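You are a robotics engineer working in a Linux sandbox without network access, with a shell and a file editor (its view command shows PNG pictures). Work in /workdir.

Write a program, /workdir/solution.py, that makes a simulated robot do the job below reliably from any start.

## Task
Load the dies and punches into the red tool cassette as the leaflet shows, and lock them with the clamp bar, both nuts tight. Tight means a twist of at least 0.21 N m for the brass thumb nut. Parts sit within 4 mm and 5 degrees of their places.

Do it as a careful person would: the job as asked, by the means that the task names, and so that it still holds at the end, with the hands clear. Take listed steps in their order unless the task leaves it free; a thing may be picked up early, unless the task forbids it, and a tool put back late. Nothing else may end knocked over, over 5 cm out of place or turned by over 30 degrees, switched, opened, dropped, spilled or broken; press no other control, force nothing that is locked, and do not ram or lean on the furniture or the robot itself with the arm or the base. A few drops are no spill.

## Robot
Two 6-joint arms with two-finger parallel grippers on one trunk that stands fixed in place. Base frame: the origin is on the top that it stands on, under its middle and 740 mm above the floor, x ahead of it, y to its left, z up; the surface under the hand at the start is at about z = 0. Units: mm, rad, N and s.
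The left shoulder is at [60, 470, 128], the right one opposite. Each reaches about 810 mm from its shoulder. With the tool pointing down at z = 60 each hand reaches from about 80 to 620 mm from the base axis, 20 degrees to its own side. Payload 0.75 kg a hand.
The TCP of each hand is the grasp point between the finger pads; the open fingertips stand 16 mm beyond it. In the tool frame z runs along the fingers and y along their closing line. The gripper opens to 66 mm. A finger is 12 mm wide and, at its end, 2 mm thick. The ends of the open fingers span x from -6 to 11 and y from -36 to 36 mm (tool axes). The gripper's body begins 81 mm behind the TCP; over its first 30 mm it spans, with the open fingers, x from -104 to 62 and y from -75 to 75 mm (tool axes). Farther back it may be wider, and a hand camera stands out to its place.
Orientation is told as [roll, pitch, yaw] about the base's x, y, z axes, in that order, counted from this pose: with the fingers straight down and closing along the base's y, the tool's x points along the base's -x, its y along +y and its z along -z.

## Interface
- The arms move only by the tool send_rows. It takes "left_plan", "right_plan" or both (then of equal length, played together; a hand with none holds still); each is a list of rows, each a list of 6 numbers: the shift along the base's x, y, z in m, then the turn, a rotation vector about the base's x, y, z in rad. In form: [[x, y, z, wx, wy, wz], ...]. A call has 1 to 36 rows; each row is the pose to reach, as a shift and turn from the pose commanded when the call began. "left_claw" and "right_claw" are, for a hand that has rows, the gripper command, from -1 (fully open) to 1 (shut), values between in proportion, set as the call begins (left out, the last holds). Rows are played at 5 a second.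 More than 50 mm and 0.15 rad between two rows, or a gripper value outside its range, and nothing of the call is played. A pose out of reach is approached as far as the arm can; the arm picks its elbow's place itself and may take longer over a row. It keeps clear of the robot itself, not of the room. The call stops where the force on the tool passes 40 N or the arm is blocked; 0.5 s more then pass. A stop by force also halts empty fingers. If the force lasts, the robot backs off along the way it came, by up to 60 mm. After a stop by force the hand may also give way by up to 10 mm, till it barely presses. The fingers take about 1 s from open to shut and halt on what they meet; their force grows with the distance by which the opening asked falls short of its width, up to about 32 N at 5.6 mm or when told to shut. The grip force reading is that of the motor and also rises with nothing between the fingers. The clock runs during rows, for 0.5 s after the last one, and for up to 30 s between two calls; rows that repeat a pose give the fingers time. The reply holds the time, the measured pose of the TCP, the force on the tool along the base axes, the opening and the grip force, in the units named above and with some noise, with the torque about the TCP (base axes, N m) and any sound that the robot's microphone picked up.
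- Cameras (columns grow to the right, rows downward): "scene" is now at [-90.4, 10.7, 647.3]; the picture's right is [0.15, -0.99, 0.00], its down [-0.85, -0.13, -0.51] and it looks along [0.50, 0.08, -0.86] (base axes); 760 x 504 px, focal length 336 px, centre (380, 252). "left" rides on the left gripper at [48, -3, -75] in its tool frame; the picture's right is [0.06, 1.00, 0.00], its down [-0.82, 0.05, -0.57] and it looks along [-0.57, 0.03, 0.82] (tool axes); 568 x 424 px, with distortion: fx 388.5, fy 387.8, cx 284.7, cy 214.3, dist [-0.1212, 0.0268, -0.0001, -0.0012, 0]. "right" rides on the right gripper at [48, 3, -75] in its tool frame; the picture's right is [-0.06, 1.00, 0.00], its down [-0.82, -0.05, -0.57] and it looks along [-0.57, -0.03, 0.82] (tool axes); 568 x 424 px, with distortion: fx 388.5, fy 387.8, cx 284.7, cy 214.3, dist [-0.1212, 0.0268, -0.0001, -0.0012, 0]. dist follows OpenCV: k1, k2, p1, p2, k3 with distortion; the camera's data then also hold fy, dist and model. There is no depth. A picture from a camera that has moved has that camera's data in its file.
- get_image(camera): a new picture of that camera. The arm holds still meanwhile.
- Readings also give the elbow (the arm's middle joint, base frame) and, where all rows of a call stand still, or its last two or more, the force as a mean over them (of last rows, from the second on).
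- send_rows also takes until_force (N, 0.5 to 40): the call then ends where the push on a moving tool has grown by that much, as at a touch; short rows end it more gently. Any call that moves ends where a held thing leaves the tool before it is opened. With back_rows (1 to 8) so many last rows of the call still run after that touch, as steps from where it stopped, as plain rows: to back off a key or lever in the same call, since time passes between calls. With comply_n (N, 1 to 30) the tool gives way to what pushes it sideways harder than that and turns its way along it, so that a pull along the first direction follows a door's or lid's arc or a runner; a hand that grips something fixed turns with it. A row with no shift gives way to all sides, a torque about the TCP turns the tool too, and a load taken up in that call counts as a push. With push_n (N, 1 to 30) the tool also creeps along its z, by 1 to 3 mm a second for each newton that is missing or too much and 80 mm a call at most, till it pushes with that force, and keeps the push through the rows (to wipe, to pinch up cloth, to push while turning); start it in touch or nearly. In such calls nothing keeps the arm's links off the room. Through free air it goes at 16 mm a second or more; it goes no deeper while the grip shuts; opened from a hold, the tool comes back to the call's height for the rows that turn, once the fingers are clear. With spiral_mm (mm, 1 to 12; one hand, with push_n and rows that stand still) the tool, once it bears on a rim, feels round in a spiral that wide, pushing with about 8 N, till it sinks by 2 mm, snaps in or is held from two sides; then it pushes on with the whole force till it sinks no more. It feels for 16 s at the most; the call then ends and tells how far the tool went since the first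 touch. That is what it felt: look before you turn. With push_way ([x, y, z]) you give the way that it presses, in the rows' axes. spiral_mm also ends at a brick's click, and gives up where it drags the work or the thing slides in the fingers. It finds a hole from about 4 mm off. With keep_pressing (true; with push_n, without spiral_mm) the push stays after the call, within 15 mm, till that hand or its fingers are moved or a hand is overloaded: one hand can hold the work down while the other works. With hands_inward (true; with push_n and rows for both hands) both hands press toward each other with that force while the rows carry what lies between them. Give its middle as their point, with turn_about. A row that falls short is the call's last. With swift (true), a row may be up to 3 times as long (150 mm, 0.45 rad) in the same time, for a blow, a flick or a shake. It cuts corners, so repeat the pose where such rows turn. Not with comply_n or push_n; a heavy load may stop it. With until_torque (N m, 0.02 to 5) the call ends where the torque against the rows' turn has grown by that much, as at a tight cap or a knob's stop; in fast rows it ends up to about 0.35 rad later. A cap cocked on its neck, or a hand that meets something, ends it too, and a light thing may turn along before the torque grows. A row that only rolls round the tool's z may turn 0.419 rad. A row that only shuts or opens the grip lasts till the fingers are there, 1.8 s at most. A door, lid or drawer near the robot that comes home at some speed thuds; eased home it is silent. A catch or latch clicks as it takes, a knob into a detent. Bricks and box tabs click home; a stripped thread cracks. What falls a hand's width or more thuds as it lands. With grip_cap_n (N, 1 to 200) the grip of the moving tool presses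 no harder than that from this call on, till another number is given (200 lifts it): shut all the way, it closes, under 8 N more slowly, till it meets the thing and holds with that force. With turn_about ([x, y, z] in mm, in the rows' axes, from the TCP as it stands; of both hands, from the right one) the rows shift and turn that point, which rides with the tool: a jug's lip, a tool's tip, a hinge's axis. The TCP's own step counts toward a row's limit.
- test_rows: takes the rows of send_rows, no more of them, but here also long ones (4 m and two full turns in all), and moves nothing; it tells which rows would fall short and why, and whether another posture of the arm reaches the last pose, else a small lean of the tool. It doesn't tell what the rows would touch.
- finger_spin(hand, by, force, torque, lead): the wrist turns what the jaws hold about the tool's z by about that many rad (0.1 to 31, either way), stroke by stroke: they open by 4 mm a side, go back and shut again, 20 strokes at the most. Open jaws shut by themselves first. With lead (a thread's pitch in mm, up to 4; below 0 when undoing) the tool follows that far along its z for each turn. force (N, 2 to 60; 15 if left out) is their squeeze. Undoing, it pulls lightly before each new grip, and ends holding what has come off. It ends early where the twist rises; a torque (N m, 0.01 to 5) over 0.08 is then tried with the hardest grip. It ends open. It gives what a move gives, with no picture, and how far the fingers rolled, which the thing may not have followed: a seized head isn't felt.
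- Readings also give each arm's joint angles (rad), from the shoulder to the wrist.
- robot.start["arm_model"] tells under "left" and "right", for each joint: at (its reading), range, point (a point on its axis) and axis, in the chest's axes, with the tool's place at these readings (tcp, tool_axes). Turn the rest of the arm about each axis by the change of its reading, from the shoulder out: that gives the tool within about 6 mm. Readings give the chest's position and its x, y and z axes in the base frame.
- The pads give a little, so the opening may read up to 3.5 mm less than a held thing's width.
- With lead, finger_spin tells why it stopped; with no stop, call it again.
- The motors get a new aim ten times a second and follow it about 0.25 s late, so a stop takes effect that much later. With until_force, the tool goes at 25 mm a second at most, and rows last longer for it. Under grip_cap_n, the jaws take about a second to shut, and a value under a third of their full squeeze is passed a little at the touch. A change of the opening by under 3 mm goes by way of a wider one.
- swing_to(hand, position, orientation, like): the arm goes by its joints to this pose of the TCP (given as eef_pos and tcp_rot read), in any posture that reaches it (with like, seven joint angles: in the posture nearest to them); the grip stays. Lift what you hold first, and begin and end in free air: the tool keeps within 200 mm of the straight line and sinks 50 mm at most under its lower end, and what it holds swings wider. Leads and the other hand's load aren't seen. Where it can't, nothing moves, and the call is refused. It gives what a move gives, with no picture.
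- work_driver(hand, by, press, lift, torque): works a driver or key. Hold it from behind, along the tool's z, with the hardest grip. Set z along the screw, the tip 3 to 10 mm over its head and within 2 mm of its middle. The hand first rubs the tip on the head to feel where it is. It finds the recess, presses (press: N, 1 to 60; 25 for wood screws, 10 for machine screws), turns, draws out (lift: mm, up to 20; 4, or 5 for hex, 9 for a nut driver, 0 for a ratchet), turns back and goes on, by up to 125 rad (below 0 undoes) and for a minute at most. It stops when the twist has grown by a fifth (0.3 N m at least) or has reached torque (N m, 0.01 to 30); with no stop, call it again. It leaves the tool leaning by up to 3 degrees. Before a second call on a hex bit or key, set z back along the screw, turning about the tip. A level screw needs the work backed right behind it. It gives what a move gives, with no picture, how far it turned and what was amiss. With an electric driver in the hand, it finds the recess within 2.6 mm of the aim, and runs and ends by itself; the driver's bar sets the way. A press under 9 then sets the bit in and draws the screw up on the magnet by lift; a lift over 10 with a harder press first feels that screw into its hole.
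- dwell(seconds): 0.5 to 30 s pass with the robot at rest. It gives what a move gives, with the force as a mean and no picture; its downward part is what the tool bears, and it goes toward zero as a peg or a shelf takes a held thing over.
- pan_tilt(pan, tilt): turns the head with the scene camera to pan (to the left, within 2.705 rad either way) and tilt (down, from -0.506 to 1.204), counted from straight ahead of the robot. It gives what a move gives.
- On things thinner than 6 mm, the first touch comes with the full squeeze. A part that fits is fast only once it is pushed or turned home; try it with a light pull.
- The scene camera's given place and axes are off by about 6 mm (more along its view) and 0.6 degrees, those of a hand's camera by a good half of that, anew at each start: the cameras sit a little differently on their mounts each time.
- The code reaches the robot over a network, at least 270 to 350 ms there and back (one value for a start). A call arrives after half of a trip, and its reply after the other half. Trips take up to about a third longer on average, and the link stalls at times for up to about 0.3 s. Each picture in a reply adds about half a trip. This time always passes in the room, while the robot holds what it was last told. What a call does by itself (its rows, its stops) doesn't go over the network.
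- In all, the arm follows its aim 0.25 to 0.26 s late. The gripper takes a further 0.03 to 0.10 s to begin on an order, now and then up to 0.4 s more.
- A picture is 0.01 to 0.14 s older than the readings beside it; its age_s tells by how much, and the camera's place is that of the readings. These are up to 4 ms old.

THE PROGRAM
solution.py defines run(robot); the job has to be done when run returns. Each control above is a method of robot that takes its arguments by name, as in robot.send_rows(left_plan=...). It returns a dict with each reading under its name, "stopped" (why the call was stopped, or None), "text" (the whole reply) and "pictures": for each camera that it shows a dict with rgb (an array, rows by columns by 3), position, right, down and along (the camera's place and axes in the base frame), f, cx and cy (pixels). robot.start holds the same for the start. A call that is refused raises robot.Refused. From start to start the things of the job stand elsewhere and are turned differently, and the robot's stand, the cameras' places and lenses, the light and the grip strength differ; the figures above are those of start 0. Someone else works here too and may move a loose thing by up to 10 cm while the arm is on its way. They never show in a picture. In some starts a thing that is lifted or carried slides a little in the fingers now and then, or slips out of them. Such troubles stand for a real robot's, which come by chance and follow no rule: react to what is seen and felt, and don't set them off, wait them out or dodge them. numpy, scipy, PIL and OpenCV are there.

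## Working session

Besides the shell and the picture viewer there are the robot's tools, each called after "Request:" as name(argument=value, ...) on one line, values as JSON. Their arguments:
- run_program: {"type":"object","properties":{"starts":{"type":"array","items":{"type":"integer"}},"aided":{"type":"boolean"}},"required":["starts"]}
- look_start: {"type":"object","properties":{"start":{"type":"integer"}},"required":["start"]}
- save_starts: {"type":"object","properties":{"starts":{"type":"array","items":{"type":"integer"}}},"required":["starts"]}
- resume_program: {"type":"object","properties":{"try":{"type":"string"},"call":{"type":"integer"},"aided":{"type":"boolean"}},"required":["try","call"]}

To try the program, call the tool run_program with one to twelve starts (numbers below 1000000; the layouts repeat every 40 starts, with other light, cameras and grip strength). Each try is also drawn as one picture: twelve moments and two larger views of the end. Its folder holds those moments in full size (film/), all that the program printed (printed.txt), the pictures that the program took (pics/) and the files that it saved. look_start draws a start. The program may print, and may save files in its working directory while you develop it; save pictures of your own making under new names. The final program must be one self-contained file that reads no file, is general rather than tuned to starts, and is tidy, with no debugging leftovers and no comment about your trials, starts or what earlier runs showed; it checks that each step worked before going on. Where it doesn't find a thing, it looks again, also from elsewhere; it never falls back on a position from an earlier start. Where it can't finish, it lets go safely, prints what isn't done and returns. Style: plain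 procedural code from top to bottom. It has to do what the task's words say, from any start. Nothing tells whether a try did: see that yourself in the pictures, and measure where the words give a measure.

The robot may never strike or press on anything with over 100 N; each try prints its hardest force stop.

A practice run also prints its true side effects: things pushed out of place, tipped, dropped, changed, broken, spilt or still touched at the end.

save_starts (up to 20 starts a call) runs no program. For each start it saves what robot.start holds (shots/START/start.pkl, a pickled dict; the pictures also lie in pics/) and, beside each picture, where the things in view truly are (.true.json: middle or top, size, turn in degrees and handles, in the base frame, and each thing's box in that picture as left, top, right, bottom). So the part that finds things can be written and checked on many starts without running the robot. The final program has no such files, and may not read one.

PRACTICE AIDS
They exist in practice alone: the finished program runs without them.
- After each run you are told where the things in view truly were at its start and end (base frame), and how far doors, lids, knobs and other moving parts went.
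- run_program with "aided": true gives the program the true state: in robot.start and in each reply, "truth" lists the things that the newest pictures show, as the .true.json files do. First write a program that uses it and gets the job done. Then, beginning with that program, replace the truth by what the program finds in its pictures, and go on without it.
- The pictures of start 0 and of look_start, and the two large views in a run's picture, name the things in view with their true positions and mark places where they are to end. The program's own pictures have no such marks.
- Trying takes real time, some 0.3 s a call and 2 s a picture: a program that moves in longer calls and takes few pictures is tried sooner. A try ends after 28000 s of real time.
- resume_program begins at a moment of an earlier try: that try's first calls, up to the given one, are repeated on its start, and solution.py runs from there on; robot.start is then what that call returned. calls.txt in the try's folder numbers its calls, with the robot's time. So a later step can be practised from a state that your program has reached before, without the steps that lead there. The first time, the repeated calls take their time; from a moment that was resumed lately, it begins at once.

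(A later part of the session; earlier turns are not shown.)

View /workdir/runs/042_start247/film.png

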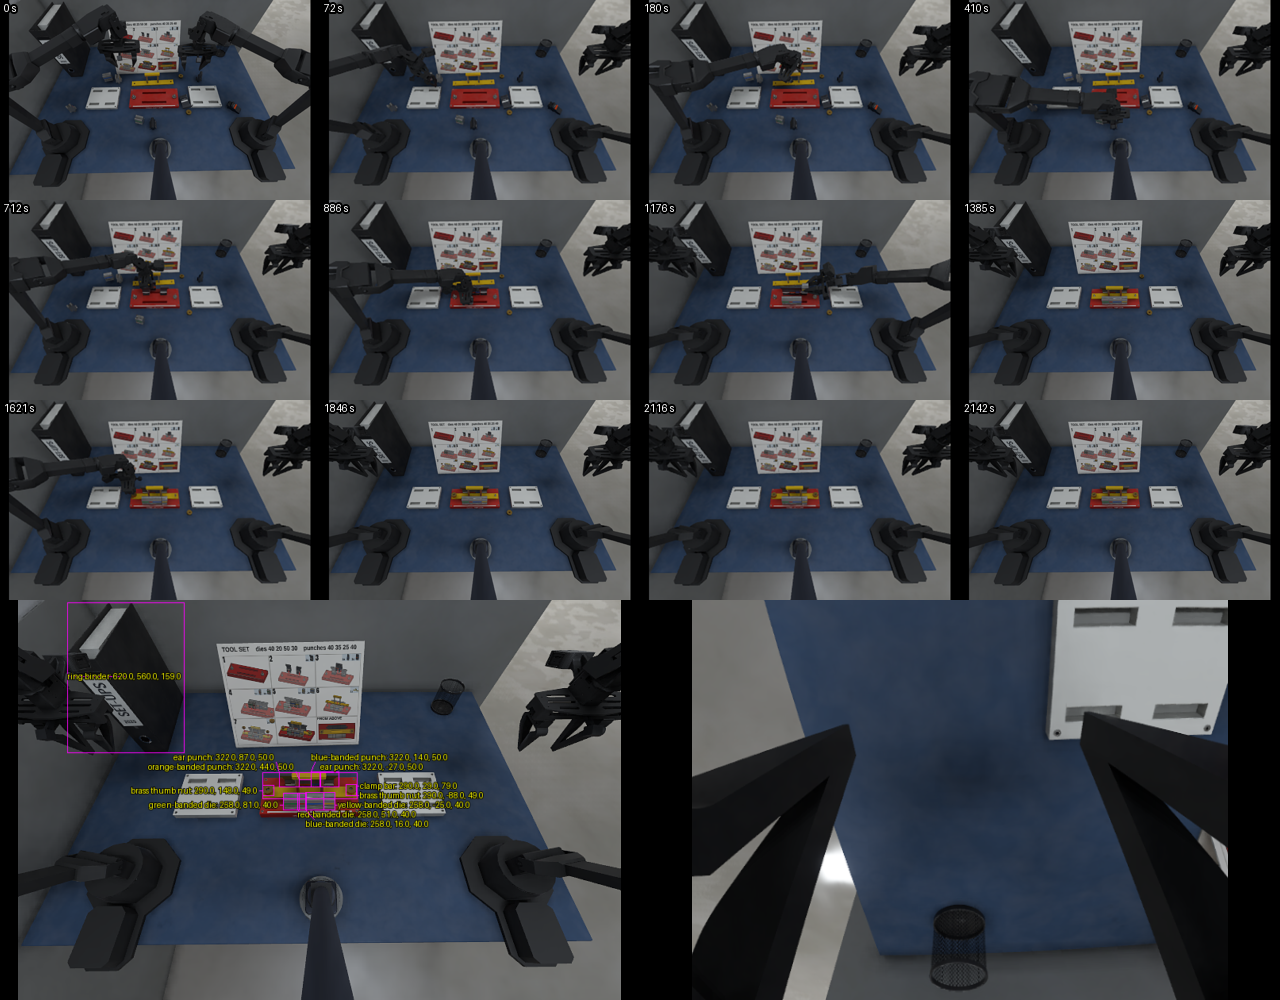

